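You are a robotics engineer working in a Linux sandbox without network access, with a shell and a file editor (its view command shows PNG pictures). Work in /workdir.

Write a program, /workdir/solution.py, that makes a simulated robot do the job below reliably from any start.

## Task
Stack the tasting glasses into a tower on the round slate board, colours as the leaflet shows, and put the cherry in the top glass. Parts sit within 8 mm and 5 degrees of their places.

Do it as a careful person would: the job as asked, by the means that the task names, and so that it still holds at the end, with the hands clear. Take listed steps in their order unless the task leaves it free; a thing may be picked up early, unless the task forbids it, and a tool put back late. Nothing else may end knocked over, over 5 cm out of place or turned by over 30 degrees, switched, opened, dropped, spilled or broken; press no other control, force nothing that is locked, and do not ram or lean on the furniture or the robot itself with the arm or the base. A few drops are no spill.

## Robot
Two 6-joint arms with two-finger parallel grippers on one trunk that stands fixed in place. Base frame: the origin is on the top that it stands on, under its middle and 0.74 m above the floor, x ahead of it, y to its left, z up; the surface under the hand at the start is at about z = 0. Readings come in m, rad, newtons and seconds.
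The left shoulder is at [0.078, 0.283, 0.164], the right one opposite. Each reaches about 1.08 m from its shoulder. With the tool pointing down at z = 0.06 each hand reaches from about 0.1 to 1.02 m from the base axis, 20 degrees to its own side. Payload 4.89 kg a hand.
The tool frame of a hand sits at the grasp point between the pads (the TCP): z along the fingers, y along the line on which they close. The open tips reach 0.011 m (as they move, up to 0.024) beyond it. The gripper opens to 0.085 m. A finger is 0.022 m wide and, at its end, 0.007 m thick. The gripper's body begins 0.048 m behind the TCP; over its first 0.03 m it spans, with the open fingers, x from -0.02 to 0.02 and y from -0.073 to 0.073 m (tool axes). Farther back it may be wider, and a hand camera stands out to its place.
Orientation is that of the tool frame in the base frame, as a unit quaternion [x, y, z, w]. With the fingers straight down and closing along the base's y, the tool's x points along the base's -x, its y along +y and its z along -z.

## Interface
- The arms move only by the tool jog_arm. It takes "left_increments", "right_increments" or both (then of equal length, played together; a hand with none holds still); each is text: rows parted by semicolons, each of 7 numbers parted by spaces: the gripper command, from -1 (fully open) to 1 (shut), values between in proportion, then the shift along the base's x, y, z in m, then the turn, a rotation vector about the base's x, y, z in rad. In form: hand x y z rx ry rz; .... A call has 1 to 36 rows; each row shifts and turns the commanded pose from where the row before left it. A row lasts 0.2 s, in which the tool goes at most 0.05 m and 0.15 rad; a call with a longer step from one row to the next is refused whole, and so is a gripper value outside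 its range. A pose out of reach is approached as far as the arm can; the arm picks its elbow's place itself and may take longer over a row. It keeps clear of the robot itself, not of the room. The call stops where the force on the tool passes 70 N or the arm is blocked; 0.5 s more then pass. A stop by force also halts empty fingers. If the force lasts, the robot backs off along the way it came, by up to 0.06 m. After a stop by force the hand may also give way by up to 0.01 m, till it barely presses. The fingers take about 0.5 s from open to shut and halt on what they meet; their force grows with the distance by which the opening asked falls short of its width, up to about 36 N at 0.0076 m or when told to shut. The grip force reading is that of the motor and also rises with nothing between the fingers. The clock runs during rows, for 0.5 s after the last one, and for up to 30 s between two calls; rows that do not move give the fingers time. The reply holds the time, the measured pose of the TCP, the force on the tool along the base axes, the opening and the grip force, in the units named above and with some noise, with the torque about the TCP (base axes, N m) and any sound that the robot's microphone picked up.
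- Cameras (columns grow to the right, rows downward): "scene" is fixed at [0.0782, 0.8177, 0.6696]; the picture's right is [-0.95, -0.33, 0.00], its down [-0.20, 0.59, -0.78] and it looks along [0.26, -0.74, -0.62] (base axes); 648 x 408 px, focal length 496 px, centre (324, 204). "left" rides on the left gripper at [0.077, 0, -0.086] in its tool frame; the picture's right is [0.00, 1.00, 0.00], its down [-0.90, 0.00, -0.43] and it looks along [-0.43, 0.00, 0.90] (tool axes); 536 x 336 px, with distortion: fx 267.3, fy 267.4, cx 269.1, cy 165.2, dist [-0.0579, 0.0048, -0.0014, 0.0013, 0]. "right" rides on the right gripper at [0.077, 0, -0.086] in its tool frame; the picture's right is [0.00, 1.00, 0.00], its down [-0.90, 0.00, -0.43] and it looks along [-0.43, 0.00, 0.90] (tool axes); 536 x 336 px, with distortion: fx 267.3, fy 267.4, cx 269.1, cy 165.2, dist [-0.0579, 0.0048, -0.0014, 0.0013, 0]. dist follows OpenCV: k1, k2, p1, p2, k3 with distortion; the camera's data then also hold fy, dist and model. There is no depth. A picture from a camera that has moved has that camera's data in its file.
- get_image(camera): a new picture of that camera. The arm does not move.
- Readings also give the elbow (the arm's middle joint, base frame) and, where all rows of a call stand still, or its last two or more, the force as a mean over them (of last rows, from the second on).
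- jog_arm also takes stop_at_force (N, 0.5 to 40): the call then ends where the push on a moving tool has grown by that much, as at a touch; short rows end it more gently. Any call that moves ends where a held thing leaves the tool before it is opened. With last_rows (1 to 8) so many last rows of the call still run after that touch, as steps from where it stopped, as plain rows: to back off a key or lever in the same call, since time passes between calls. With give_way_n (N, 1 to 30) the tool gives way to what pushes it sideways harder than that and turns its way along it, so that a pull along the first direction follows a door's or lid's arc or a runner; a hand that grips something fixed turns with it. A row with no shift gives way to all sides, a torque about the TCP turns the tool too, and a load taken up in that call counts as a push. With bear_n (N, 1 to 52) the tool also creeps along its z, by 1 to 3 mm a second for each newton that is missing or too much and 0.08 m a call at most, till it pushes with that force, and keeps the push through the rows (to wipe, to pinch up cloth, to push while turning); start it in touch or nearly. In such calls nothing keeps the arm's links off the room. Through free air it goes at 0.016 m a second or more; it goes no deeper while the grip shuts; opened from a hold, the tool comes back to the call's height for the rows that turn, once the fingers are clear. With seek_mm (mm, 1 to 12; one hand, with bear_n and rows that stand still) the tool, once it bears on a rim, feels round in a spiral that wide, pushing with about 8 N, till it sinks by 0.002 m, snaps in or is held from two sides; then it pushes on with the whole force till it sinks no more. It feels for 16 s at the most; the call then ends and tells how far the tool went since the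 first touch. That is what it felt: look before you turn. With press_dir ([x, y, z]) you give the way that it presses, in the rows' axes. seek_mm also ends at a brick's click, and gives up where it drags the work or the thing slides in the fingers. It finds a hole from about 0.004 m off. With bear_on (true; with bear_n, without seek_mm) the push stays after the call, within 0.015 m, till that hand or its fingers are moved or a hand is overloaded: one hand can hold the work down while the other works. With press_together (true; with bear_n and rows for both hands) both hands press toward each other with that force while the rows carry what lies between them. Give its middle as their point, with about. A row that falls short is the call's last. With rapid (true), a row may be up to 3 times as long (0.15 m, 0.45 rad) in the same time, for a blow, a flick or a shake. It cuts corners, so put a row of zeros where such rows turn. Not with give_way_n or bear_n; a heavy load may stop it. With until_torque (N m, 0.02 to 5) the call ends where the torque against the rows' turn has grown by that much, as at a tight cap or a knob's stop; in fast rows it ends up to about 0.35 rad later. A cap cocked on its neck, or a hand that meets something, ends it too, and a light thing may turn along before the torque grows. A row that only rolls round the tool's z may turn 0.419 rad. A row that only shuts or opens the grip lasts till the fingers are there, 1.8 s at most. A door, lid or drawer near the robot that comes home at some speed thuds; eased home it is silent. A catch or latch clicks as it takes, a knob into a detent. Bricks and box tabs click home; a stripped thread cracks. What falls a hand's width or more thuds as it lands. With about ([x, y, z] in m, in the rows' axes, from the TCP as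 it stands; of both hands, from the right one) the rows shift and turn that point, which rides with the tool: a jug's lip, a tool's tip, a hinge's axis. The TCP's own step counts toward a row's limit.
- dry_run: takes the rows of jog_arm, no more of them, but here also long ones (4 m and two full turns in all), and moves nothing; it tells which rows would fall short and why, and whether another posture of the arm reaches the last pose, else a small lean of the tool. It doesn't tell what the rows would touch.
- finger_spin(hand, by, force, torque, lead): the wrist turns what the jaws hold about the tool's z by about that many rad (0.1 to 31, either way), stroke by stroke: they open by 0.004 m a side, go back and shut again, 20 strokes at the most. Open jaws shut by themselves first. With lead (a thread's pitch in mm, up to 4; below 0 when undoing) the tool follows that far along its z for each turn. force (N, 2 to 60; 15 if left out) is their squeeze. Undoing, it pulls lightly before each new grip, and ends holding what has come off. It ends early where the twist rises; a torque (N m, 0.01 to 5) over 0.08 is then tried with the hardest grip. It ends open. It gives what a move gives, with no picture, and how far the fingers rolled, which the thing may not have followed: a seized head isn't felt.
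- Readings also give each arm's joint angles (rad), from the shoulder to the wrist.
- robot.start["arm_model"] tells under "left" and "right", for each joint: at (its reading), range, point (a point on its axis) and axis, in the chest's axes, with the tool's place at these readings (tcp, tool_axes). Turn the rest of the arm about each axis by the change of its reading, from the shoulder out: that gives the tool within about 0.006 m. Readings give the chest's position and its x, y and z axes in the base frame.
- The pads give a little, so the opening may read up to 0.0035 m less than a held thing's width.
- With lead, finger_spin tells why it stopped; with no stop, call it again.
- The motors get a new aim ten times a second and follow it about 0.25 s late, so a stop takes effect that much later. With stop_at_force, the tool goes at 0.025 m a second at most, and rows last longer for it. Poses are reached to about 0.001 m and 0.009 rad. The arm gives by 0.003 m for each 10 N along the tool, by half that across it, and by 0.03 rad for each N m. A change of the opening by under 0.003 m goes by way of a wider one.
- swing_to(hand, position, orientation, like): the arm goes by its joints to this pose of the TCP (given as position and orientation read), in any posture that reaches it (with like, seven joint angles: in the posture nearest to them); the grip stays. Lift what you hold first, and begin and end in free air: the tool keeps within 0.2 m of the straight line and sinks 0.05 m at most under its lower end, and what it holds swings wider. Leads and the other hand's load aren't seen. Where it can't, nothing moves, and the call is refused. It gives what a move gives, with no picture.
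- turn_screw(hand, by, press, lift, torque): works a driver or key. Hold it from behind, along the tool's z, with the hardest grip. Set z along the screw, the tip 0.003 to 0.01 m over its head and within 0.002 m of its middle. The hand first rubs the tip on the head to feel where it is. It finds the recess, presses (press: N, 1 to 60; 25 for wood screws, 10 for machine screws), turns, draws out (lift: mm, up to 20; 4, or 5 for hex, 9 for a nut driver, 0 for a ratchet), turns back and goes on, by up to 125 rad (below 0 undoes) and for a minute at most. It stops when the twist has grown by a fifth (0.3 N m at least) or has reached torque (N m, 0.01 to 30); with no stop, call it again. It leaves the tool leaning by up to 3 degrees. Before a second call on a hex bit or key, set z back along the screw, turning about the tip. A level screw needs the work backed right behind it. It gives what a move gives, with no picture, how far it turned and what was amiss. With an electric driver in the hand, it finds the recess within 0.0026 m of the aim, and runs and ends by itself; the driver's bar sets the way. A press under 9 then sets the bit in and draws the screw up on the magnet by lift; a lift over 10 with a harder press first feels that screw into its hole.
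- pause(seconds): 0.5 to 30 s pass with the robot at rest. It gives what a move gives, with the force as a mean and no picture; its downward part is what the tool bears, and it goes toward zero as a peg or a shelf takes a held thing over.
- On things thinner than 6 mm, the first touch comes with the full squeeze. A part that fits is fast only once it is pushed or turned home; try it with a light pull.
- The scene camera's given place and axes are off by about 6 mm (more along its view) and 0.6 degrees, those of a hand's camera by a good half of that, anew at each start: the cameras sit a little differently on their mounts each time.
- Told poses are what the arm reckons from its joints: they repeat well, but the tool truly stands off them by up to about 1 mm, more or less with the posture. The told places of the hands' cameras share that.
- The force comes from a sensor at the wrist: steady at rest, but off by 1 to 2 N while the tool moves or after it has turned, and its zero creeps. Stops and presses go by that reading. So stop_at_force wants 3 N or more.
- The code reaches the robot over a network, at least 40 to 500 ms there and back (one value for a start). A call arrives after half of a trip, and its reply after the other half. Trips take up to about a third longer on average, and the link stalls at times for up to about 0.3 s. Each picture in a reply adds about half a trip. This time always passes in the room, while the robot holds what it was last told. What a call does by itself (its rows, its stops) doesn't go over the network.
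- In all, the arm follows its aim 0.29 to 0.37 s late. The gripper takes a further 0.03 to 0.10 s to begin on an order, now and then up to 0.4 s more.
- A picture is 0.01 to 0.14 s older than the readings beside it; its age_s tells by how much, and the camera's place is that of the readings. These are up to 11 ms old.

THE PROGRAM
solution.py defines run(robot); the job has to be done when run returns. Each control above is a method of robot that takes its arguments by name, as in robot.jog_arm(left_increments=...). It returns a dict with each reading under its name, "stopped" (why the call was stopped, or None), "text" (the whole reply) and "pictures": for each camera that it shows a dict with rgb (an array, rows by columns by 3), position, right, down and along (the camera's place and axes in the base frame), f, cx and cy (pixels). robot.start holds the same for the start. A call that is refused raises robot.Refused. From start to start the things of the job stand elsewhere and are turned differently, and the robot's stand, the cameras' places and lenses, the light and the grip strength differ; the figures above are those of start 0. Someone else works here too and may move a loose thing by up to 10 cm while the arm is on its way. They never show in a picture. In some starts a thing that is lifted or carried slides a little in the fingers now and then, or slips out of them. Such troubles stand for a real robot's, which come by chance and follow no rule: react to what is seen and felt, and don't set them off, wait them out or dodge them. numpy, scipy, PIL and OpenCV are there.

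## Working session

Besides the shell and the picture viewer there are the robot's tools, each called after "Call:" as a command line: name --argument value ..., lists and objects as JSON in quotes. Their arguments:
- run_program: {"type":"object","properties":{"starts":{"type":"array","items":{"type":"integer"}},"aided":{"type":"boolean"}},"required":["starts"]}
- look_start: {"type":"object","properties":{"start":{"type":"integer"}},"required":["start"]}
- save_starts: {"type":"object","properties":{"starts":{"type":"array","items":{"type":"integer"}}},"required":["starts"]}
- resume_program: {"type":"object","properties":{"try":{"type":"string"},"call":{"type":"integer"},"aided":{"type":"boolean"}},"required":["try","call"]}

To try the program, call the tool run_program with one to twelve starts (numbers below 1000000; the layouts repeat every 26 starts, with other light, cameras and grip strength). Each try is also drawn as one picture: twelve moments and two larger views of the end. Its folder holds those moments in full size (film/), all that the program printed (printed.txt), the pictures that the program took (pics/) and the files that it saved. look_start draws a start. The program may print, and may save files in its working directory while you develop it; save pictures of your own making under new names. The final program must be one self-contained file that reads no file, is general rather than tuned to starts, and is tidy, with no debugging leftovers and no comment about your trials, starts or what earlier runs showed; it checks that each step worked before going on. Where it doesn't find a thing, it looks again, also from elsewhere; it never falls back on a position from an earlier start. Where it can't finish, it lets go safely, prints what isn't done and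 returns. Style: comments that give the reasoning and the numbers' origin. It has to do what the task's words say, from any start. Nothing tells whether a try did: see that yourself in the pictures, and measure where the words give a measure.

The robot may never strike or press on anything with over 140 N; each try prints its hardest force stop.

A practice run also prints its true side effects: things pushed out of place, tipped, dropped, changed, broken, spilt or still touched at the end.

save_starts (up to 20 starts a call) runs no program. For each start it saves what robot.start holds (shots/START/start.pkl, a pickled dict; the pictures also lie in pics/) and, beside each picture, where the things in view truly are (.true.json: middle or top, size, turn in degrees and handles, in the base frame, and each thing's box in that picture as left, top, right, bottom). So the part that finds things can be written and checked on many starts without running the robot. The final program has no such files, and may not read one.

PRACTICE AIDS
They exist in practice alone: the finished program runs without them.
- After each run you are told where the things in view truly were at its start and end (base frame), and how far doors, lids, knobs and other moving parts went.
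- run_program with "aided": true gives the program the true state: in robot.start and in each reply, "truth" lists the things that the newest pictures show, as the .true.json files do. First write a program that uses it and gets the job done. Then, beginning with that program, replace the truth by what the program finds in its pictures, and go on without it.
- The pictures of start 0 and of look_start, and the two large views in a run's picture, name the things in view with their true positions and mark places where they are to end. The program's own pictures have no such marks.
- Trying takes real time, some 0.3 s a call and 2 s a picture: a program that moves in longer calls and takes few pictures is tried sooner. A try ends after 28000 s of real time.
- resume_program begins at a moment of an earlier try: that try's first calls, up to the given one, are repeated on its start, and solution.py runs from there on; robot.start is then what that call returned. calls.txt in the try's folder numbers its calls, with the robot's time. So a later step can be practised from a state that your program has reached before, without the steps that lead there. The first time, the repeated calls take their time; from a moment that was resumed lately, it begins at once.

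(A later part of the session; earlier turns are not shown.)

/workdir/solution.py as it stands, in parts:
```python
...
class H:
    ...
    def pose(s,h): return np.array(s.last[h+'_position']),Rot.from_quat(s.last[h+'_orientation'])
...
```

Call:
run_program --starts '[0]' --aided true

```text
start 0: the program ran to its end; ended at 58 s after 43 calls; force stops 0; side effects: tower clear is still touched; picture: runs/005_start0/film.png
truly, at the start (base frame, m): round slate board middle [0.318, 0.092, 0.005], turned -93.0 degrees; blue tasting glass middle [0.422, 0.454, 0.03], turned 90.0 degrees; blue tasting glass middle [0.156, -0.095, 0.03], turned -86.0 degrees; blue tasting glass middle [0.254, 0.319, 0.03], turned -73.0 degrees; clear tasting glass middle [0.13, 0.009, 0.03], turned 33.0 degrees; clear tasting glass middle [0.345, 0.271, 0.03], turned -95.0 degrees; clear tasting glass middle [0.15, -0.264, 0.03], turned -5.0 degrees; green tasting glass middle [0.269, -0.161, 0.03], turned 24.0 degrees; green tasting glass middle [0.27, 0.396, 0.03], turned -1.0 degrees; green tasting glass middle [0.409, -0.109, 0.03], turned 16.0 degrees; red tasting glass middle [0.202, 0.407, 0.03], turned 0.0 degrees; cocktail cherry middle [0.254, -0.367, 0.01], turned -101.0 degrees; leaflet middle [0.59, 0.09, 0.133], turned -89.0 degrees; cherry dish middle [0.35, -0.28, 0.006], turned -90.0 degrees
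truly, at the end (base frame, m): round slate board middle [0.318, 0.092, 0.005], turned -93.0 degrees; blue tasting glass middle [0.422, 0.454, 0.03], turned 90.0 degrees; blue tasting glass middle [0.156, -0.095, 0.03], turned -86.0 degrees; blue tasting glass middle [0.254, 0.319, 0.03], turned -73.0 degrees; clear tasting glass middle [0.13, 0.009, 0.03], turned 33.0 degrees; clear tasting glass middle [0.331, 0.151, 0.179], turned 175.0 degrees; clear tasting glass middle [0.15, -0.264, 0.03], turned -5.0 degrees; green tasting glass middle [0.269, -0.161, 0.03], turned 24.0 degrees; green tasting glass middle [0.27, 0.396, 0.03], turned -1.0 degrees; green tasting glass middle [0.409, -0.109, 0.03], turned 16.0 degrees; red tasting glass middle [0.202, 0.407, 0.03], turned 0.0 degrees; cocktail cherry middle [0.254, -0.367, 0.01], turned -101.0 degrees; leaflet middle [0.59, 0.09, 0.133], turned -89.0 degrees; cherry dish middle [0.35, -0.28, 0.006], turned -90.0 degrees
ove left [0.2  0.15 0.3 ] [0.2006, 0.1497, 0.3001] [-0.3, -2.4, 0.8] 0.0851 None [] 0.95 25.6
move left [0.345 0.271 0.12 ] [0.3449, 0.2715, 0.1199] [-0.7, -1.9, 0.7] 0.0851 None [] 0.81 27.8
move left [0.345 0.271 0.09 ] [0.3446, 0.2716, 0.0903] [-0.2, 0.3, 1.0] 0.0851 None [] 1.24 31.3
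move left [0.345 0.271 0.05 ] [0.345, 0.2711, 0.0499] [0.1, 0.5, 0.7] 0.0851 None [] 0.44 32.5
move left [0.345 0.271 0.05 ] [0.345, 0.2711, 0.0502] [-0.4, 0.6, 1.5] 0.0511 None [] 0.59 33.8
4.9 {'name': 'clear tasting glass', 'centre': [0.345, 0.271, 0.03], 'size': [0.052, 0.052, 0.06], 'yaw': -95.0, 'tilt': 0, 'foot_top_z': [0.0, 0.06]}
move left [0.345 0.271 0.05 ] [0.345, 0.2711, 0.0503] [-0.9, 0.8, 3.4] 0.0511 None [] 1.0 35.5
21.3 {'name': 'clear tasting glass', 'centre': [0.345, 0.271, 0.03], 'size': [0.052, 0.052, 0.06], 'yaw': -95.0, 'tilt': 0, 'foot_top_z': [0.0, 0.06]}
move left [0.345 0.271 0.05 ] [0.3451, 0.271, 0.0503] [-1.2, 0.8, 4.0] 0.0511 None [] 1.09 37.1
35.2 {'name': 'clear tasting glass', 'centre': [0.345, 0.271, 0.03], 'size': [0.052, 0.052, 0.06], 'yaw': -95.0, 'tilt': 0, 'foot_top_z': [0.0, 0.06]}
move left [0.345 0.271 0.05 ] [0.3452, 0.2707, 0.0504] [1.4, 1.2, 2.9] 0.0511 None [] 0.82 38.1
35.1 {'name': 'clear tasting glass', 'centre': [0.346, 0.271, 0.03], 'size': [0.052, 0.052, 0.06], 'yaw': -95.0, 'tilt': 0, 'foot_top_z': [0.0, 0.06]}
move left [0.345 0.271 0.15 ] [0.3448, 0.2706, 0.1488] [0.1, 0.0, -0.9] 0.0511 None [] 0.99 39.8
move left [0.33 0.15 0.2 ] [0.3296, 0.1496, 0.2002] [-0.1, 0.8, -0.6] 0.0511 None [] 0.96 41.5
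[0.0, 0.6, -0.3] [{'name': 'clear tasting glass', 'centre': [0.13, 0.009, 0.03], 'size': [0.052, 0.052, 0.06], 'yaw': 33.0, 'tilt': 0, 'foot_top_z': [0.0, 0.06]}, {'name': 'clear tasting glass', 'centre': [0.33, 0.15, 0.18], 'size': [0.052, 0.052, 0.06], 'yaw': -95.0, 'tilt': 1, 'foot_top_z': [0.149, 0.21]}, {'name': 'clear tasting glass', 'centre': [0.15, -0.264, 0.03], 'size': [0.052, 0.052, 0.06], 'yaw': -5.0, 'tilt': 0, 'foot_top_z': [0.0, 0.06]}]
move right [ 0.33 -0.15  0.3 ] [0.3292, -0.1504, 0.3003] [-5.1, 0.7, -2.8] 0.0851 None [] 1.89 46.0
move right [ 0.33 -0.02  0.25] [0.3299, -0.0211, 0.2499] [-6.0, 1.2, -2.5] 0.0851 None [] 0.97 47.6
move left [0.33 0.15 0.2 ] [0.3298, 0.15, 0.1997] [-0.2, 2.0, -1.2] 0.0511 None [] 1.87 51.1
move left [0.33 0.15 0.2 ] [0.3297, 0.15, 0.2005] [-0.3, -0.9, -0.3] 0.0511 None [] 2.51 55.6
move left [0.33 0.15 0.2 ] [0.3304, 0.1507, 0.1992] [0.0, -2.1, -0.1] 0.0511 None [] 1.16 57.6
```

```bash
cd /workdir && cat > dev/util.py <<'E'
import pickle,glob,cv2,numpy as np
def load(f):
    r=pickle.load(open(f,'rb')); return list(r['pictures'].values())[0]
def sheet(ims,name,cols=3,scale=1.0):
    ims=list(ims); h,w=ims[0].shape[:2]
    ims=[cv2.resize(i,(w,h)) for i in ims]
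    ims=[np.dstack([i]*3) if i.ndim==2 else i for i in ims]
    while len(ims)%cols: ims.append(np.zeros_like(ims[0]))
    s=np.vstack([np.hstack(ims[i:i+cols]) for i in range(0,len(ims),cols)])
    cv2.imwrite(name,cv2.resize(np.ascontiguousarray(s[...,::-1]),None,fx=scale,fy=scale,interpolation=cv2.INTER_AREA if scale<1 else cv2.INTER_CUBIC))
def gam(i,g=0.6): return (255*(i/255.)**g).astype(np.uint8)
E
python3 -c "
import sys; sys.path.insert(0,'dev')
from util import *
f=sorted(glob.glob('runs/005_start0/*.pkl'));print(len(f))
sheet([gam(load(x)['rgb']) for x in f[5:]][:12],'my/a.jpg')
"
```

```text
18
```

View /workdir/my/a.jpg

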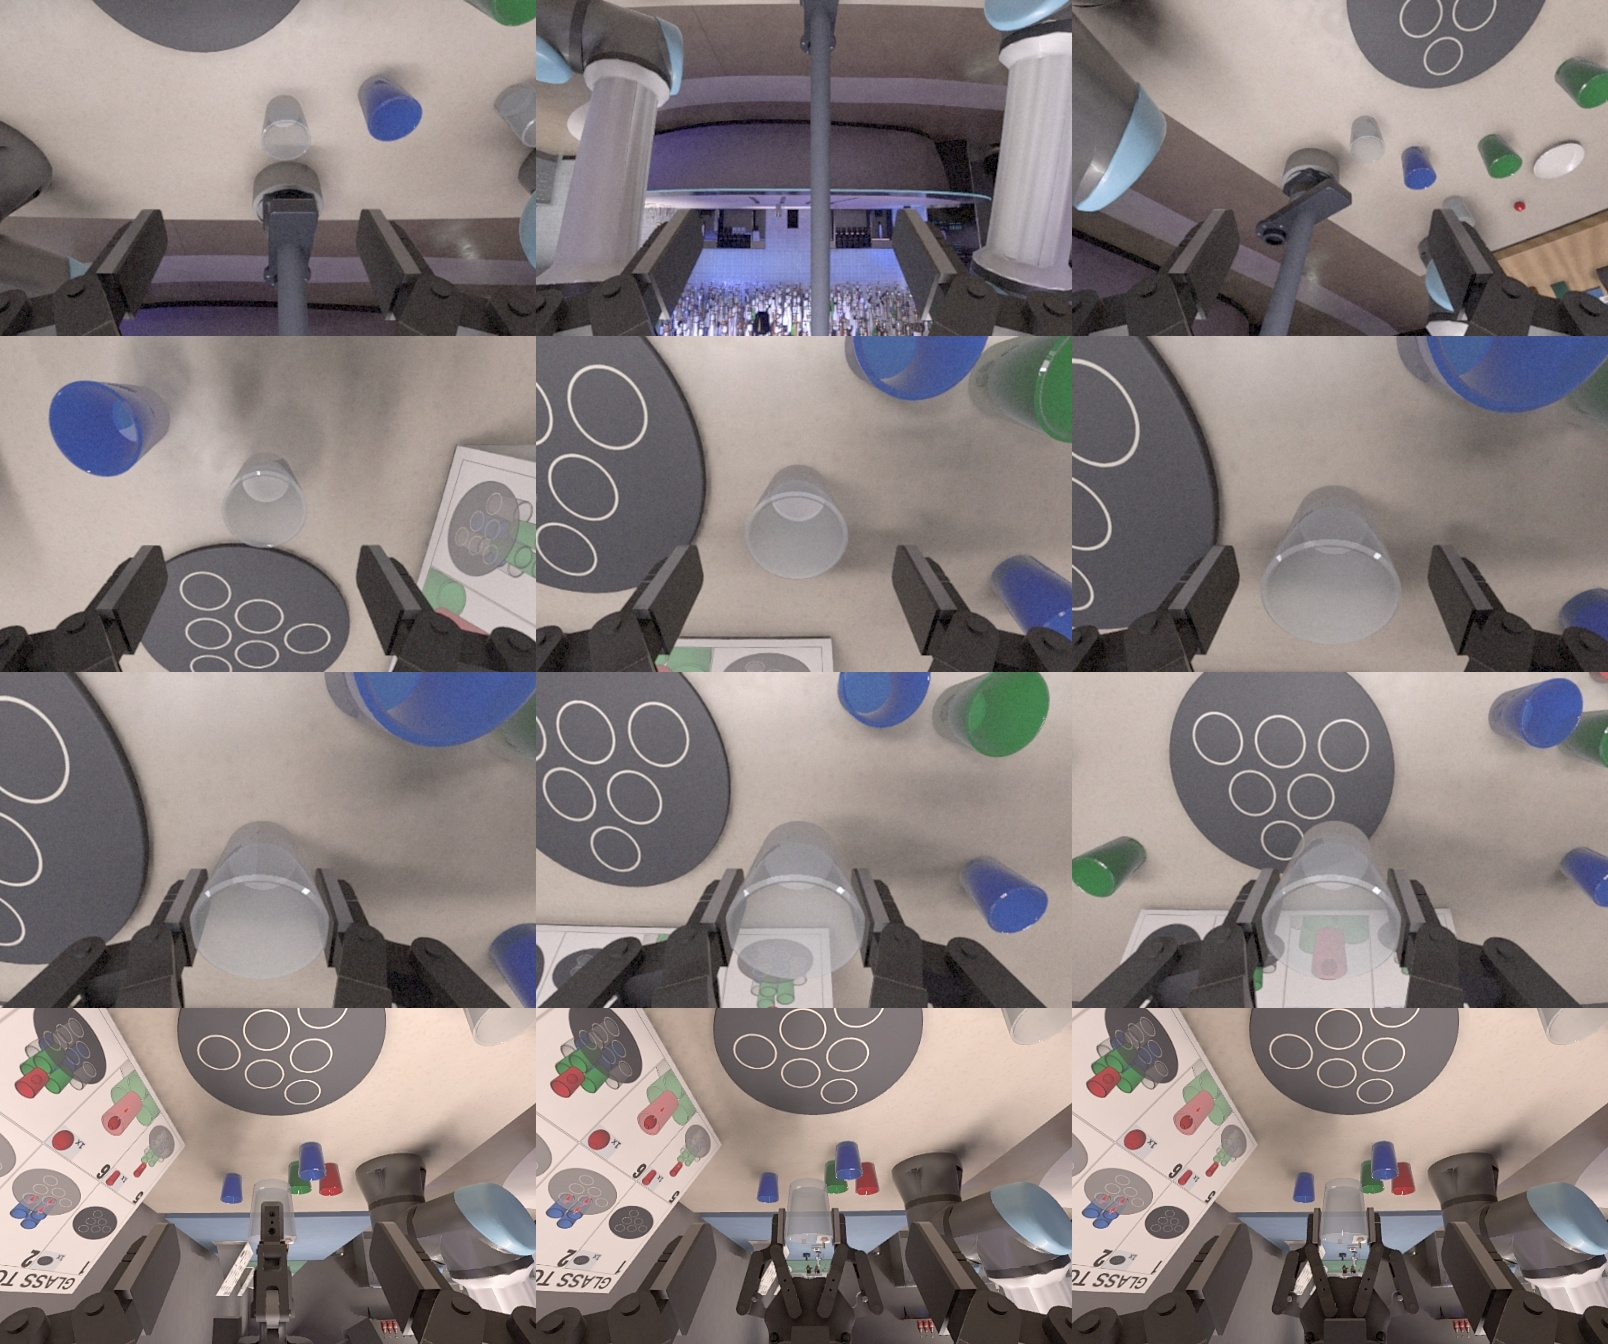

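```bash
cd /workdir && cat >> dev/util.py <<'E'
def proj(p,X):
    X=np.asarray(X,float)-p['position']; z=X@p['along']; x=X@p['right']/z; y=X@p['down']/z
    k1,k2,p1,p2,k3=p.get('dist',np.zeros(5)); r=x*x+y*y; k=1+k1*r+k2*r*r
    u=p['f']*(x*k+2*p1*x*y+p2*(r+2*x*x))+p['cx']; v=p.get('fy',p['f'])*(y*k+p1*(r+2*y*y)+2*p2*x*y)+p['cy']
    bad=(z<0.01)|(r>2.2)
    return np.stack([np.where(bad,-99,u),np.where(bad,-99,v)],-1)
def ray(p,uv):
    K=np.array([[p['f'],0,p['cx']],[0,p.get('fy',p['f']),p['cy']],[0,0,1]])
    n=cv2.undistortPoints(np.array(uv,float).reshape(-1,1,2),K,np.array(p.get('dist',np.zeros(5)),float)).reshape(-1,2)
    return n[:,:1]*p['right']+n[:,1:]*p['down']+p['along']
def onz(p,uv,z):
    d=ray(p,uv); return p['position']+d*((z-p['position'][2])/d[:,2:])
E
cat > dev/m1.py <<'E'
import sys; sys.path.insert(0,'dev')
from util import *
from scipy.optimize import least_squares
f=sorted(glob.glob('runs/005_start0/*.pkl'))
for x in f[:5]:
    p=load(x); g=cv2.cvtColor(p['rgb'],cv2.COLOR_RGB2GRAY)
    th=cv2.morphologyEx(g,cv2.MORPH_TOPHAT,np.ones((7,7)))
    m=(th>25)&(g-th<70)
    n,l=cv2.connectedComponents(m.astype(np.uint8)); cs=[]
    for i in range(1,n):
        v,u=np.nonzero(l==i)
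        if len(u)<150: continue
        P=onz(p,np.c_[u,v],0.009)[:,:2]
        r=least_squares(lambda a:np.linalg.norm(P-a[:2],axis=1)-a[2],[*P.mean(0),.02])
        if r.fun.std()<.001: cs.append(r.x)
    cs=np.array(cs); c=cs[:,:2].mean(0)
    print(len(cs),c.round(4),np.sort(np.linalg.norm(cs[:,:2]-c,axis=1)).round(4),cs[:,2].mean().round(4),np.sort(np.degrees(np.arctan2(*(cs[:,:2]-c).T[::-1]))).round(1))
ims=[]
a=np.linspace(0,6.283,40)
def circ(im,p,c,r,z,col=(255,0,0),S=3):
    for u in proj(p,np.c_[c[0]+r*np.cos(a),c[1]+r*np.sin(a),0*a+z]): cv2.circle(im,(int((u[0]+.5)*S),int((u[1]+.5)*S)),1,col,-1)
for i,c,z0,box in ((10,(.345,.271),0,(180,140,340,310)),(15,(.33,.15),.1495,(190,150,350,320)),(14,(.33,.15),.1495,(190,150,350,320))):
    p=load(f[i]); im=cv2.resize(gam(p['rgb']),None,fx=3,fy=3,interpolation=cv2.INTER_CUBIC)
    circ(im,p,c,.026,z0+.06); circ(im,p,c,.021,z0)
    if i>10:
        for dx in np.arange(-.06,.061,.01):
            for z in np.arange(.18,.28,.01):
                u=proj(p,[c[0]+dx,c[1],z]); cv2.circle(im,(int((u[0]+.5)*3),int((u[1]+.5)*3)),1,(0,255,0),-1)
    ims.append(im[box[1]*3:box[3]*3,box[0]*3:box[2]*3])
p=load(f[17]); im=cv2.resize(gam(p['rgb']),None,fx=2,fy=2); ims.append(im[0:510,350:830])
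for s,box in ((1,(440,0)),(9,(60,0))):
    p=pickle.load(open(f'shots/{s}/start.pkl','rb'))['pictures']['scene']; im=cv2.resize(gam(p['rgb']),None,fx=2,fy=2)
    for x in np.arange(-.2,.11,.05):
        for z in np.arange(0,.6,.05):
            u=proj(p,[x,0,z]); cv2.circle(im,(int(u[0]*2),int(u[1]*2)),2,(255,0,0) if abs(x)<.01 else (0,255,0),-1)
    x0=min(box[0]*2-60,1296-560); ims.append(im[0:595,x0:x0+560])
sheet(ims,'my/a.jpg')
p=pickle.load(open('shots/5/start.pkl','rb'))['pictures']['scene']
print(onz(p,np.array([[505-486,557-306],[933-486,597-306],[893-486,375-306]])*4/3,0).round(3))
p=pickle.load(open('shots/0/start.pkl','rb'))['pictures']
print(onz(p['right'],[[84,175],[33,0],[350,175]],0).round(3),onz(p['left'],[[490,209],[535,70]],0).round(3))
p=load(f[5]); print(onz(p,[[100,219],[400,219],[287,160]],0).round(3))
E
python3 dev/m1.py
```

```text
4 [0.307  0.0879] [0.0273 0.0686 0.0687 0.0818] 0.0243 [-116.9   -3.5  110.   176.5]
4 [0.3237 0.0646] [0.0158 0.0472 0.0567 0.0721] 0.0242 [-139.7  -33.7   15.6  146.5]
4 [0.3193 0.1147] [0.0158 0.0472 0.0567 0.072 ] 0.0242 [-153.5  -22.6   26.8  132.6]
4 [0.335 0.11 ] [0.0159 0.0473 0.0567 0.0721] 0.0242 [-93.4 -19.6  86.6 135.6]
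3 [0.3562 0.0932] [0.0363 0.0364 0.0365] 0.0242 [-123.4   -3.6  116.4]
[[-0.154  0.701  0.   ]
 [-0.142 -0.602  0.   ]
 [ 0.682 -0.611  0.   ]]
[[ 0.733 -0.541  0.   ]
 [ 0.487 -0.538  0.   ]
 [ 0.733 -0.116  0.   ]] [[0.727 0.762 0.   ]
 [0.476 0.745 0.   ]]
[[-0.093  0.336  0.   ]
 [-0.09  -0.205  0.   ]
 [ 0.051  0.004  0.   ]]
```

View /workdir/my/a.jpg

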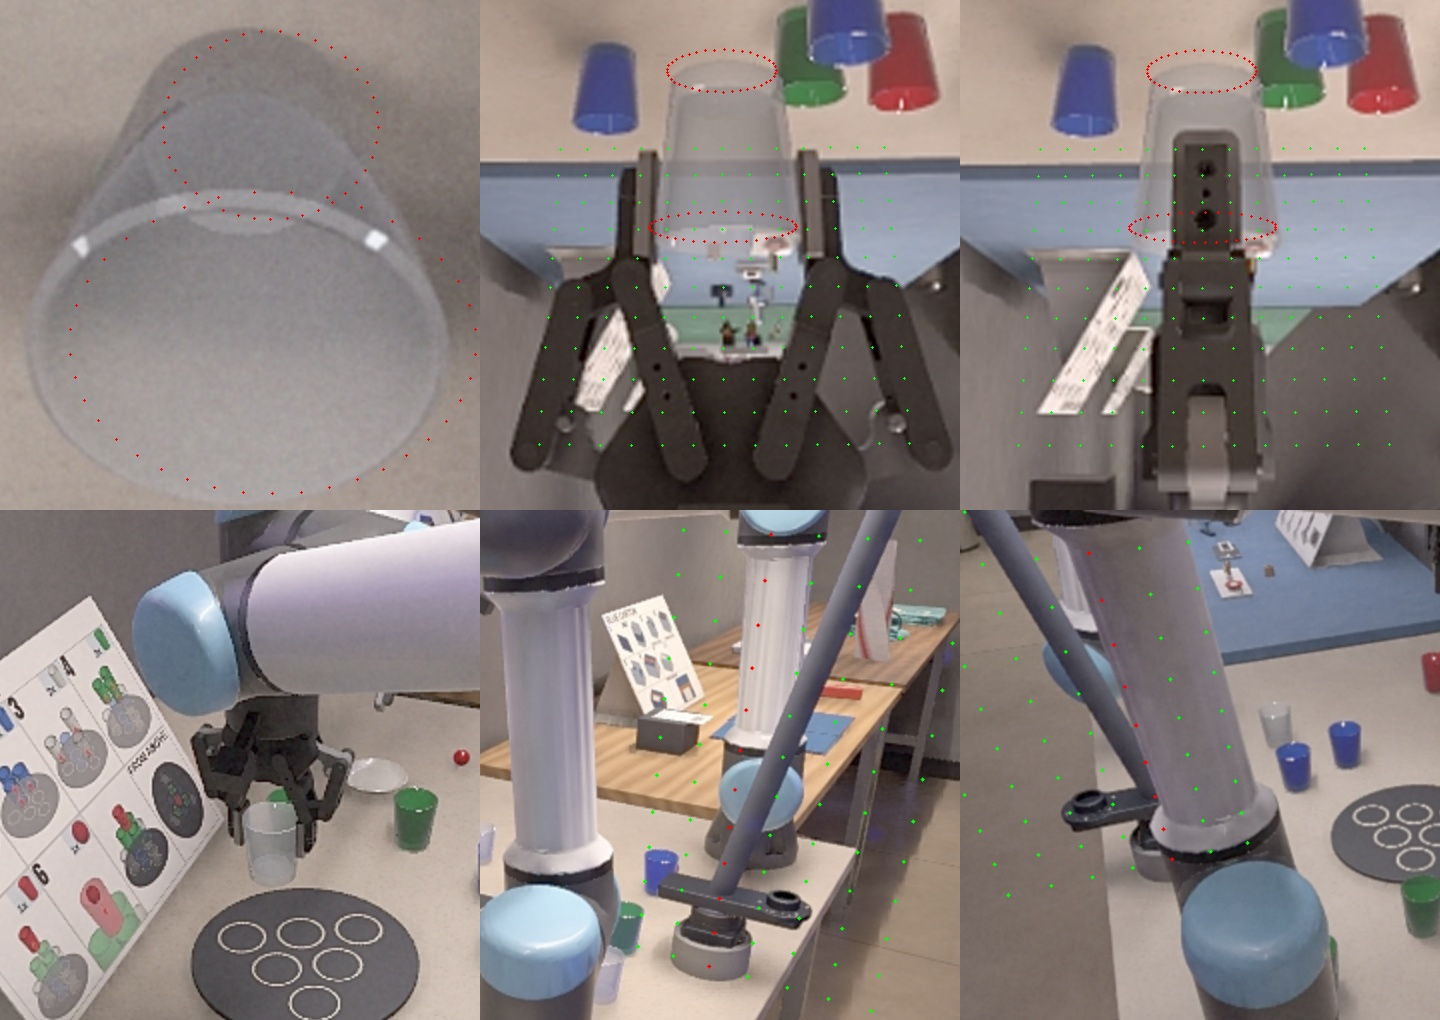

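```bash
cd /workdir
mkdir -p src && cat > src/10_model.py <<'E'
import itertools

import cv2
import numpy as np
from scipy import ndimage
from scipy.optimize import least_squares
from scipy.spatial.transform import Rotation

UP = np.array([0.0, 0.0, 1.0])

# ---------------------------------------------------------------------------
# The things of the job (metres; sizes as measured on the things themselves)
# ---------------------------------------------------------------------------

GLASS_HEIGHT, RIM_RADIUS, FOOT_RADIUS = 0.060, 0.026, 0.021
BOARD_RADIUS, BOARD_TOP = 0.117, 0.009
RING_RADIUS, RING_PITCH = 0.024, 0.0625    # the six white rings on the slate
CHERRY_RADIUS, CHERRY_HEIGHT = 0.0115, 0.020
LEAFLET_WIDTH, LEAFLET_DEPTH, LEAFLET_TOP = 0.420, 0.193, 0.265

# Every round thing is a cut cone: radius at the foot, radius at the top, height.
SHAPES = {
    "glass": (FOOT_RADIUS, RIM_RADIUS, GLASS_HEIGHT),
    "cherry": (CHERRY_RADIUS, CHERRY_RADIUS, CHERRY_HEIGHT),
    "dish": (0.030, 0.043, 0.013),
    "board": (BOARD_RADIUS, BOARD_RADIUS, BOARD_TOP),
}


def unit(v):
    return v / np.maximum(np.linalg.norm(v, axis=-1, keepdims=True), 1e-12)


def wrap(angle):
    return (angle + np.pi) % (2 * np.pi) - np.pi


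def level(angle):
    """The horizontal unit vector(s) with this bearing."""
    angle = np.asarray(angle, float)
    return np.stack([np.cos(angle), np.sin(angle), np.zeros_like(angle)], -1)


def bearing(v):
    return np.arctan2(v[..., 1], v[..., 0])


def apart(a, b):
    """Distance as seen from above."""
    return np.linalg.norm(np.asarray(a)[..., :2] - np.asarray(b)[..., :2], axis=-1)


class Thing:
    """A round thing. Its axis runs from the foot to the mouth."""

    def __init__(self, kind, middle, axis=UP, colour=None):
        self.kind, self.colour = kind, colour
        self.middle, self.axis = np.array(middle, float), np.array(axis, float)

    def distance(self, points):
        """How far points are from its surface; negative inside."""
        foot, top, height = SHAPES[self.kind]
        offset = points - self.middle
        along = offset @ self.axis
        across = np.sqrt(np.maximum((offset ** 2).sum(-1) - along ** 2, 0))
        side = across - (foot + (top - foot) * np.clip(along / height + 0.5, 0, 1))
        end = np.abs(along) - height / 2
        outside = np.hypot(np.maximum(side, 0), np.maximum(end, 0))
        return outside + np.minimum(np.maximum(side, end), 0)


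class Board(Thing):
    """The slate. `turn` is the bearing of one corner ring from its middle."""

    def __init__(self, x, y, turn):
        super().__init__("board", [x, y, BOARD_TOP / 2])
        self.turn = turn

    def places(self):
        """The middles of the ten glasses, in the leaflet's order: the three inner
        rings, the three corners, the three hollows between them, the top."""
        corners = level(self.turn + np.arange(3) * 2 * np.pi / 3) * RING_PITCH / np.sqrt(3)
        tier = UP * GLASS_HEIGHT
        offsets = np.vstack([-corners, 2 * corners, corners + tier, 2 * tier])
        return self.middle + UP * (BOARD_TOP + GLASS_HEIGHT) / 2 + offsets

    def rings(self):
        return self.places()[:6] - UP * GLASS_HEIGHT / 2


class Leaflet:
    """An A3 sheet that leans back on a stand. `foot` is the middle of its lower
    edge and `turn` the bearing in which it leans away from the reader."""

    LENGTH, SLOPE = 0.297, np.radians(62)

    def __init__(self, x, y, turn):
        self.foot, self.turn = np.array([x, y, 0.0]), turn
        self.back, self.right = level(turn), level(turn - np.pi / 2)
        self.rise = self.back * np.cos(self.SLOPE) + UP * np.sin(self.SLOPE)

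    def point(self, across, down):
        """The point at these shares of the page, counted from its top left corner."""
        across, down = np.asarray(across, float)[..., None], np.asarray(down, float)[..., None]
        return (self.foot + self.right * (across - 0.5) * LEAFLET_WIDTH
                + self.rise * (1 - down) * self.LENGTH)

    def distance(self, points):
        offset = points - self.foot
        depth = offset @ self.back
        profile = np.max([offset @ np.cross(self.right, self.rise), -depth,
                          depth - LEAFLET_DEPTH, offset[..., 2] - LEAFLET_TOP], axis=0)
        side = np.abs(offset @ self.right) - LEAFLET_WIDTH / 2
        outside = np.hypot(np.maximum(profile, 0), np.maximum(side, 0))
        return outside + np.minimum(np.maximum(profile, side), 0)


E
cat > src/20_arm.py <<'E'
# ---------------------------------------------------------------------------
# The robot's body
#
# A pose of a hand is [x, y, z, yaw, tilt]; the fingers always close along a
# horizontal line. At tilt 0 they point down and the camera looks toward the
# bearing `yaw`. A positive tilt swings the finger tips toward that bearing,
# which puts the camera on the low side.
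# ---------------------------------------------------------------------------

FULLY_OPEN = 0.085
CAMERA_IN_TOOL, CAMERA_PITCH = np.array([0.077, 0.0, -0.086]), 0.446   # from the data sheet
WALL_X = 0.76      # the table ends at x = 0.73, with a wall behind it


def tool_axes(poses):
    """The tool's x, y and z axes as the columns of a matrix, for one or many poses."""
    poses = np.asarray(poses, float)
    ahead, tilt = level(poses[..., 3]), poses[..., 4, None]
    return np.stack([-ahead * np.cos(tilt) - UP * np.sin(tilt),
                     level(poses[..., 3] + np.pi / 2),
                     ahead * np.sin(tilt) - UP * np.cos(tilt)], -1)


def pose_at(point, yaw, tilt=0.0):
    return np.array([*point, yaw, tilt], float)


def shifted(pose, shift):
    moved = np.array(pose, float)
    moved[..., :3] += shift
    return moved


def at_height(pose, z):
    moved = np.array(pose, float)
    moved[..., 2] = z
    return moved


def tip_reach(opening):
    """How far the finger tips stand beyond the TCP; the linkage pushes them out as it shuts."""
    return np.interp(opening, [0.0, 0.025, 0.05, 0.07, FULLY_OPEN], [0.024, 0.0238, 0.021, 0.0165, 0.011])


class Balls:
    """A solid as a cluster of balls. Centres are (..., ball, 3); `margins` is the
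    room that each ball is to keep from everything else."""

    def __init__(self, centres, radii, margins):
        self.centres, self.radii, self.margins = centres, radii, margins

    @staticmethod
    def rod(a, b, radius, count, margin=0.012):
        a, b = np.broadcast_arrays(np.asarray(a, float), np.asarray(b, float))
        centres = a[..., None, :] + (b - a)[..., None, :] * np.linspace(0, 1, count)[:, None]
        return Balls(centres, np.full(count, radius), np.full(count, margin))

    def __add__(self, other):
        return Balls(np.concatenate([self.centres, other.centres], -2),
                     np.r_[self.radii, other.radii], np.r_[self.margins, other.margins])

    def carried(self, poses):
        """These balls, given in the tool's frame, at each of the poses."""
        centres = poses[:, None, :3] + self.centres @ tool_axes(poses).transpose(0, 2, 1)
        return Balls(centres, self.radii, self.margins)

    def distance(self, points):
        square = ((points ** 2).sum(-1)[..., None] + (self.centres ** 2).sum(-1)[..., None, :]
                  - 2 * points @ np.swapaxes(self.centres, -1, -2))
        return (np.sqrt(np.maximum(square, 0)) - self.radii).min(-1)

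    def room(self, obstacle):
        """The least distance to the obstacle beyond the margins."""
        return (obstacle.distance(self.centres) - self.radii - self.margins).min(-1)


# The camera mast between the arms: foot, bracket, and the pole that leans backward.
MAST = (Balls.rod([0, 0, 0.015], [0, 0, 0.04], 0.052, 2)
        + Balls.rod([0.05, 0, 0.1], [-0.09, 0, 0.1], 0.032, 6)
        + Balls.rod([0, 0, 0.1], [-0.26, 0, 0.7], 0.025, 20))


def hand_balls(opening):
    """Gripper, fingers and camera in the tool's frame (data sheet and side views of the hand)."""
    balls = (Balls.rod([0, 0, -0.14], [0, 0, -0.085], 0.041, 3, 0.006)
             + Balls.rod([0.045, 0, -0.125], [0.082, 0, -0.1], 0.036, 2, 0.008))
    tip = tip_reach(opening)
    for side in (-1, 1):
        pad, knuckle = side * opening / 2, side * (opening / 2 + 0.015)
        balls += Balls.rod([0, knuckle, tip - 0.048], [0, side * 0.058, -0.066], 0.02, 3, 0.003)
        for x in (-0.006, 0.006):
            balls += Balls.rod([x, pad + side * 0.007, tip - 0.012],
                               [x, pad + side * 0.007, tip - 0.034], 0.0075, 3, 0.002)
            balls += Balls.rod([x, pad + side * 0.0035, tip - 0.005], 0, 0.0055, 1, 0.002)
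    return balls


class Arm:
    """One arm's shape and inverse kinematics, in the posture that it starts in:
    elbow up, the shoulder's offset toward the other arm, the wrist's link forward."""

    def __init__(self, name, start):
        model = start["arm_model"][name]
        self.name, self.side = name, 1 if name == "left" else -1
        base, shoulder, _, elbow, forearm_end, link, wrist = np.array(model["point"])
        inward = -self.side * np.array(model["axis"][1])

        def length(v):
            return np.linalg.norm(v - inward * (v @ inward))

        self.base = base + start["chest position"]
        self.upper, self.fore = length(elbow - shoulder), length(forearm_end - elbow)
        self.offset, self.link = (link - base) @ inward, np.linalg.norm(wrist - link)
        self.hand = np.linalg.norm(model["tcp"] - wrist)
        self.limits = np.array(model["range"])[[0, 1, 3, 4, 5, 6]] + [0.08, -0.08]
        # Also keep off the stretched elbow and the straight wrist, where joints race.
        self.limits[2, 0], self.limits[4] = 0.3, [0.45, np.pi - 0.45]
        self.column = (Balls.rod(self.base * [1, 1, 0.1], self.base * [1, 1, 0.3], 0.078, 2)
                       + Balls.rod(self.base - 0.07 * UP, self.base + 0.02 * UP, 0.066, 3))
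        self.asked = FULLY_OPEN     # the opening last asked of the fingers
        self.load = None            # what they hold, as a Thing in the tool's frame
        self.read(start)

    def read(self, reply):
        self.rotation = Rotation.from_quat(reply[self.name + "_orientation"])
        _, y, z = self.rotation.as_matrix().T
        yaw = bearing(y) - np.pi / 2
        self.pose = pose_at(reply[self.name + "_position"], yaw, np.arctan2(z @ level(yaw), -z[2]))
        self.width = reply[self.name + "_width"]
        self.force = np.array(reply[self.name + "_wrist_force"])

    def posture(self, poses):
        """For each pose: whether the joints allow it, and upper arm, forearm and wrist as balls."""
        axes = tool_axes(poses)
        x, z = axes[..., 0], axes[..., 2]
        wrist = poses[:, :3] - self.hand * z
        spread = apart(wrist, self.base)
        heading = bearing(wrist - self.base) + self.side * np.arcsin(self.offset / np.maximum(spread, self.offset))
        ahead, inward = level(heading), level(heading - self.side * np.pi / 2)
        link = unit(self.side * np.cross(inward, z))
        corner = wrist - self.link * link
        out, up = ((corner - self.base) * ahead).sum(1), corner[:, 2] - self.base[2]
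        bend = np.arccos(np.clip((out ** 2 + up ** 2 - self.upper ** 2 - self.fore ** 2)
                                 / (2 * self.upper * self.fore), -1, 1))
        lean = np.arctan2(out, up) - np.arctan2(self.fore * np.sin(bend), self.upper + self.fore * np.cos(bend))
        joints = np.stack([-self.side * wrap(heading), lean, bend,
                           lean + bend + np.arctan2(link[:, 2], (link * ahead).sum(1)),
                           np.arccos((inward * z).sum(1)),
                           np.arctan2((np.cross(link, x) * z).sum(1), -(link * x).sum(1))], 1)
        allowed = ((joints > self.limits[:, 0]) & (joints < self.limits[:, 1])).all(1)
        allowed &= spread > self.offset + 0.04      # nearer in, the first joint races
        elbow = self.base + self.upper * (ahead * np.sin(lean)[:, None] + UP * np.cos(lean)[:, None])
        forearm_end = corner - self.offset * inward
        # Radii of the tubes and joint housings, with a little for the gaps between balls.
        upper = (Balls.rod(self.base + 0.06 * inward, self.base + 0.155 * inward, 0.064, 3, 0.004)
                 + Balls.rod(self.base + 0.138 * inward, elbow + 0.138 * inward, 0.056, 9, 0.008)
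                 + Balls.rod(elbow + 0.15 * inward, elbow + 0.02 * inward, 0.064, 4))
        fore = Balls.rod(elbow + 0.007 * inward, forearm_end, 0.046, 9)
        head = (Balls.rod(forearm_end - 0.012 * inward, corner - 0.045 * inward, 0.046, 3)
                + Balls.rod(corner - 0.02 * link, wrist - 0.04 * link, 0.046, 3)
                + Balls.rod(wrist - 0.02 * z, wrist + 0.07 * z, 0.046, 3))
        return allowed, upper, fore, head

    def grip(self, opening, load):
        """The hand with what it holds, in the tool's frame."""
        balls = hand_balls(opening)
        if load is not None and load.kind == "glass":
            balls += Balls.rod(load.middle - 0.012 * load.axis, load.middle + 0.02 * load.axis,
                               RIM_RADIUS - 0.001, 3, 0.003)
        return balls

    def body(self, pose=None):
        """The whole moving arm at one pose, by default where it stands."""
        poses = np.array([self.pose if pose is None else pose])
        _, upper, fore, head = self.posture(poses)
        balls = upper + fore + head + self.grip(self.width, self.load).carried(poses)
        return Balls(balls.centres[0], balls.radii, balls.margins)

    def room(self, poses, obstacles, opening, load=None):
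        """The room left at each pose; negative where something is too near or out of reach."""
        poses = np.atleast_2d(poses)
        allowed, upper, fore, head = self.posture(poses)
        hand = self.grip(opening, load).carried(poses)
        outer, whole = head + hand, upper + fore + head + hand
        rooms = [outer.room(self.column), outer.room(upper), hand.room(fore),
                 (WALL_X - whole.centres[..., 0] - whole.radii).min(1)]
        rooms += [whole.room(obstacle) for obstacle in obstacles]
        # Only the fingers and their load may come right down to the table.
        bulky = upper + fore + head + hand_balls(opening).carried(poses)
        above = bulky.centres[..., 2] - bulky.radii - np.where(bulky.radii > 0.01, bulky.margins, 0)
        return np.where(allowed & (above.min(1) > 0), np.min(rooms, axis=0), -1.0)


# ---------------------------------------------------------------------------
# Moving
# ---------------------------------------------------------------------------

# Metres per row of 0.2 s; the controller takes 0.05 m and 0.15 rad at most.
BRISK, CAREFUL, SLOW, CREEP = 0.045, 0.03, 0.012, 0.001
TURN_STEP = 0.135


def trace(waypoints, step):
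    """Poses, one per row, along straight legs that each start and end softly."""
    poses = [np.array([waypoints[0]], float)]
    for a, b in zip(waypoints, waypoints[1:]):
        rows = max(np.linalg.norm(b[:3] - a[:3]) / step, np.linalg.norm(b[3:] - a[3:]) / TURN_STEP)
        if rows < 1e-6:
            continue
        speeds = np.r_[0.4, np.ones(int(np.ceil(max(rows - 0.8, 0)))), 0.4]
        poses.append(a + (b - a) * (np.cumsum(speeds) / speeds.sum())[:, None])
    return np.vstack(poses)


def rows_for(arm, poses):
    """The rows of jog_arm that lead from where the arm stands through the poses."""
    rotations = Rotation.concatenate([arm.rotation, Rotation.from_matrix(tool_axes(poses))])
    turns = (rotations[1:] * rotations[:-1].inv()).as_rotvec()
    shifts = np.diff(np.vstack([arm.pose[:3], poses[:, :3]]), axis=0)
    return np.hstack([shifts, turns])


class Trouble(Exception):
    """A step did not work out; the job looks again and tries anew."""


class Body:
    """Both arms, and the calls that move them."""

    def __init__(self, robot):
        self.robot = robot
        self.arms = [Arm("left", robot.start), Arm("right", robot.start)]
        # The fixed camera may stand within an arm's reach.
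        self.fixtures = MAST + Balls.rod(robot.start["pictures"]["scene"]["position"], 0, 0.09, 1)

    def other(self, arm):
        return self.arms[1 - self.arms.index(arm)]

    def jog(self, arm, rows, **options):
        """Play rows, 36 to a call. Returns why the arm stopped early, or None."""
        command = 1 - 2 * arm.asked / FULLY_OPEN
        for first in range(0, len(rows), 36):
            text = ";".join(" ".join(f"{v:.6f}" for v in (command, *row)) for row in rows[first:first + 36])
            try:
                reply = self.robot.jog_arm(**{arm.name + "_increments": text}, **options)
            except self.robot.Refused as refusal:
                raise Trouble(f"a move was refused: {refusal}") from refusal
            for each in self.arms:
                each.read(reply)
            if reply["stopped"]:
                return reply["stopped"]
        return None

    def follow(self, arm, waypoints, step=BRISK, **options):
        """Go through the waypoints; their yaw may run past a full turn."""
        waypoints = np.array(waypoints, float)
        start = arm.pose.copy()
        start[3] = waypoints[0, 3] + wrap(start[3] - waypoints[0, 3])
        poses = trace([start, *waypoints], step)
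        # The last pose twice: the arm lags 0.3 s and has to be at rest for a picture.
        return self.jog(arm, rows_for(arm, np.vstack([poses[1:], poses[-1:]])), **options)

    def set_fingers(self, arm, opening, rows=1):
        """Bring the fingers to an opening, in several stages if it is to be gentle."""
        for arm.asked in np.linspace(arm.asked, opening, rows + 1)[1:]:
            self.jog(arm, np.zeros((1, 6)))


E
cat > dev/t_kin.py <<'E'
import pickle,time
exec(open('src/10_model.py').read()+open('src/20_arm.py').read())
d=pickle.load(open('shots/0/start.pkl','rb'))
import sys; sys.path.insert(0,'dev')
from util import *
ims=[]
for s in (1,3,10,11):
    d=pickle.load(open(f'shots/{s}/start.pkl','rb')); p=d['pictures']['scene']; im=gam(p['rgb']).copy()
    for n in ('left','right'):
        a=Arm(n,d); 
        for b in (a.body(),a.column,MAST):
            for c,r in zip(b.centres,b.radii):
                u=proj(p,c); z=(c-p['position'])@p['along']
                cv2.circle(im,(int(u[0]),int(u[1])),int(r*p['f']/z),(255,0,0),1)
        print(a.upper,a.fore,a.offset,a.link,a.hand,a.room(a.pose,[MAST],.085))
    ims.append(im)
sheet(ims,'my/a.jpg',2)
t=time.time(); a.room(np.tile(a.pose,(300,1)),[MAST,a.body()]+[Thing('glass',[0,0,0])]*12,.085); print(time.time()-t)
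E
python3 dev/t_kin.py
```

```text
0.4249998706337167 0.39193399195687717 0.13394559 0.14143779551449465 0.14210014074588384 [0.04605296]
0.4250258593518078 0.39200638521091435 0.13401874 0.1414357097765625 0.14200007042251775 [0.07962339]
0.4250753116112026 0.392007779364765 0.13403575999999998 0.1414799279049859 0.14200003521126323 [0.08330426]
0.424988962715683 0.3920222801584107 0.13405161000000002 0.14141322427552522 0.1421 [0.04416547]
0.4250646703739505 0.39204287859167536 0.13401924999999998 0.14143387147356173 0.14200003521126325 [0.04759868]
0.42503823038886335 0.39193658841773166 0.13403975999999998 0.14138419289298224 0.14210014074588387 [0.09006911]
0.4249941919008972 0.3919815532673237 0.13405182000000002 0.14144808234825945 0.1421 [0.04548854]
0.4250074165441226 0.391987456569374 0.13397291999999997 0.14135858658037007 0.14210003518648404 [0.0923343]
0.03867506980895996
```

View /workdir/my/a.jpg

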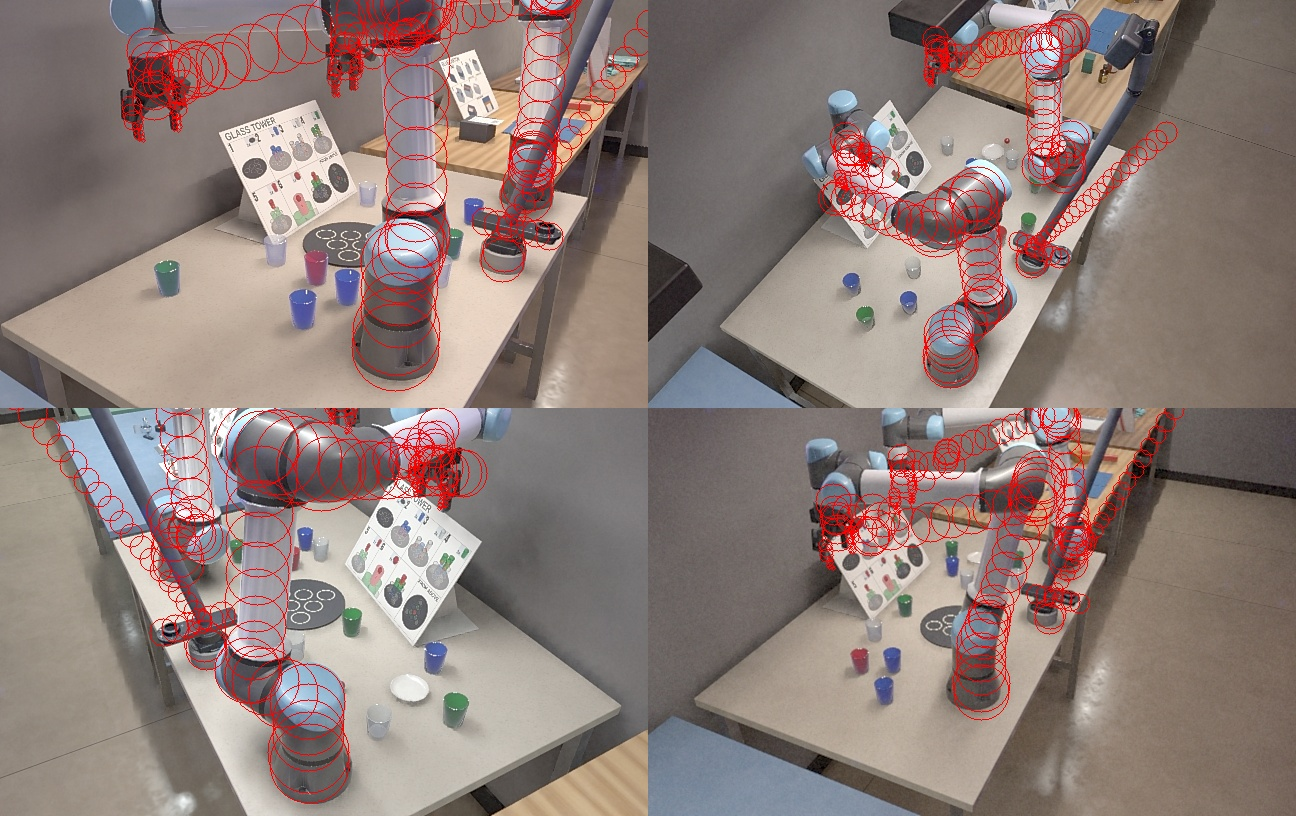

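```bash
cd /workdir && python3 - <<'E'
import sys; sys.path.insert(0,'dev')
from util import *
def ony(s,uv):
    p=pickle.load(open(f'shots/{s}/start.pkl','rb'))['pictures']['scene']; d=ray(p,uv); print(s,(p['position']+d*((0-p['position'][1])/d[:,1:2])).round(3).tolist())
ony(3,[[1036-648,245],[1132-648,97],[1152-648,28],[1125-648,40]])
ony(1,[[513,218],[603,0]])
ony(10,[[195,612-408],[47,0]])
ony(11,[[1165-648,575-408],[1215-648,0]])
s=open('src/20_arm.py').read()
s=s.replace('forearm_end, link, wrist = np','forearm_end, corner, _ = np')
s=s.replace('''        self.offset, self.link = (link - base) @ inward, np.linalg.norm(wrist - link)
        self.hand = np.linalg.norm(model["tcp"] - wrist)
''','''        self.offset = (corner - base) @ inward
        self.link = abs((model["tcp"] - corner) @ model["axis"][5])
        self.hand = np.linalg.norm(np.cross(model["tcp"] - corner, model["axis"][5]))
''')
open('src/20_arm.py','w').write(s)
E
python3 dev/t_kin.py | tail -3
```

```text
3 [[-0.008, 0.0, 0.117], [-0.17, 0.0, 0.762], [-0.171, -0.0, 0.928], [-0.127, 0.0, 0.888]]
1 [[-0.009, 0.0, 0.124], [-0.109, 0.0, 0.579]]
10 [[-0.012, 0.0, 0.13], [-0.195, 0.0, 0.61]]
11 [[-0.32, 0.0, 0.256], [-0.351, 0.0, 0.713]]
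0.4249941919008972 0.3919815532673237 0.13405182000000002 0.10001906999999997 0.2421233094335159 [0.08856926]
0.4250074165441226 0.391987456569374 0.13397291999999997 0.09997183999999992 0.24206751545908134 [0.10285942]
0.03591179847717285
```

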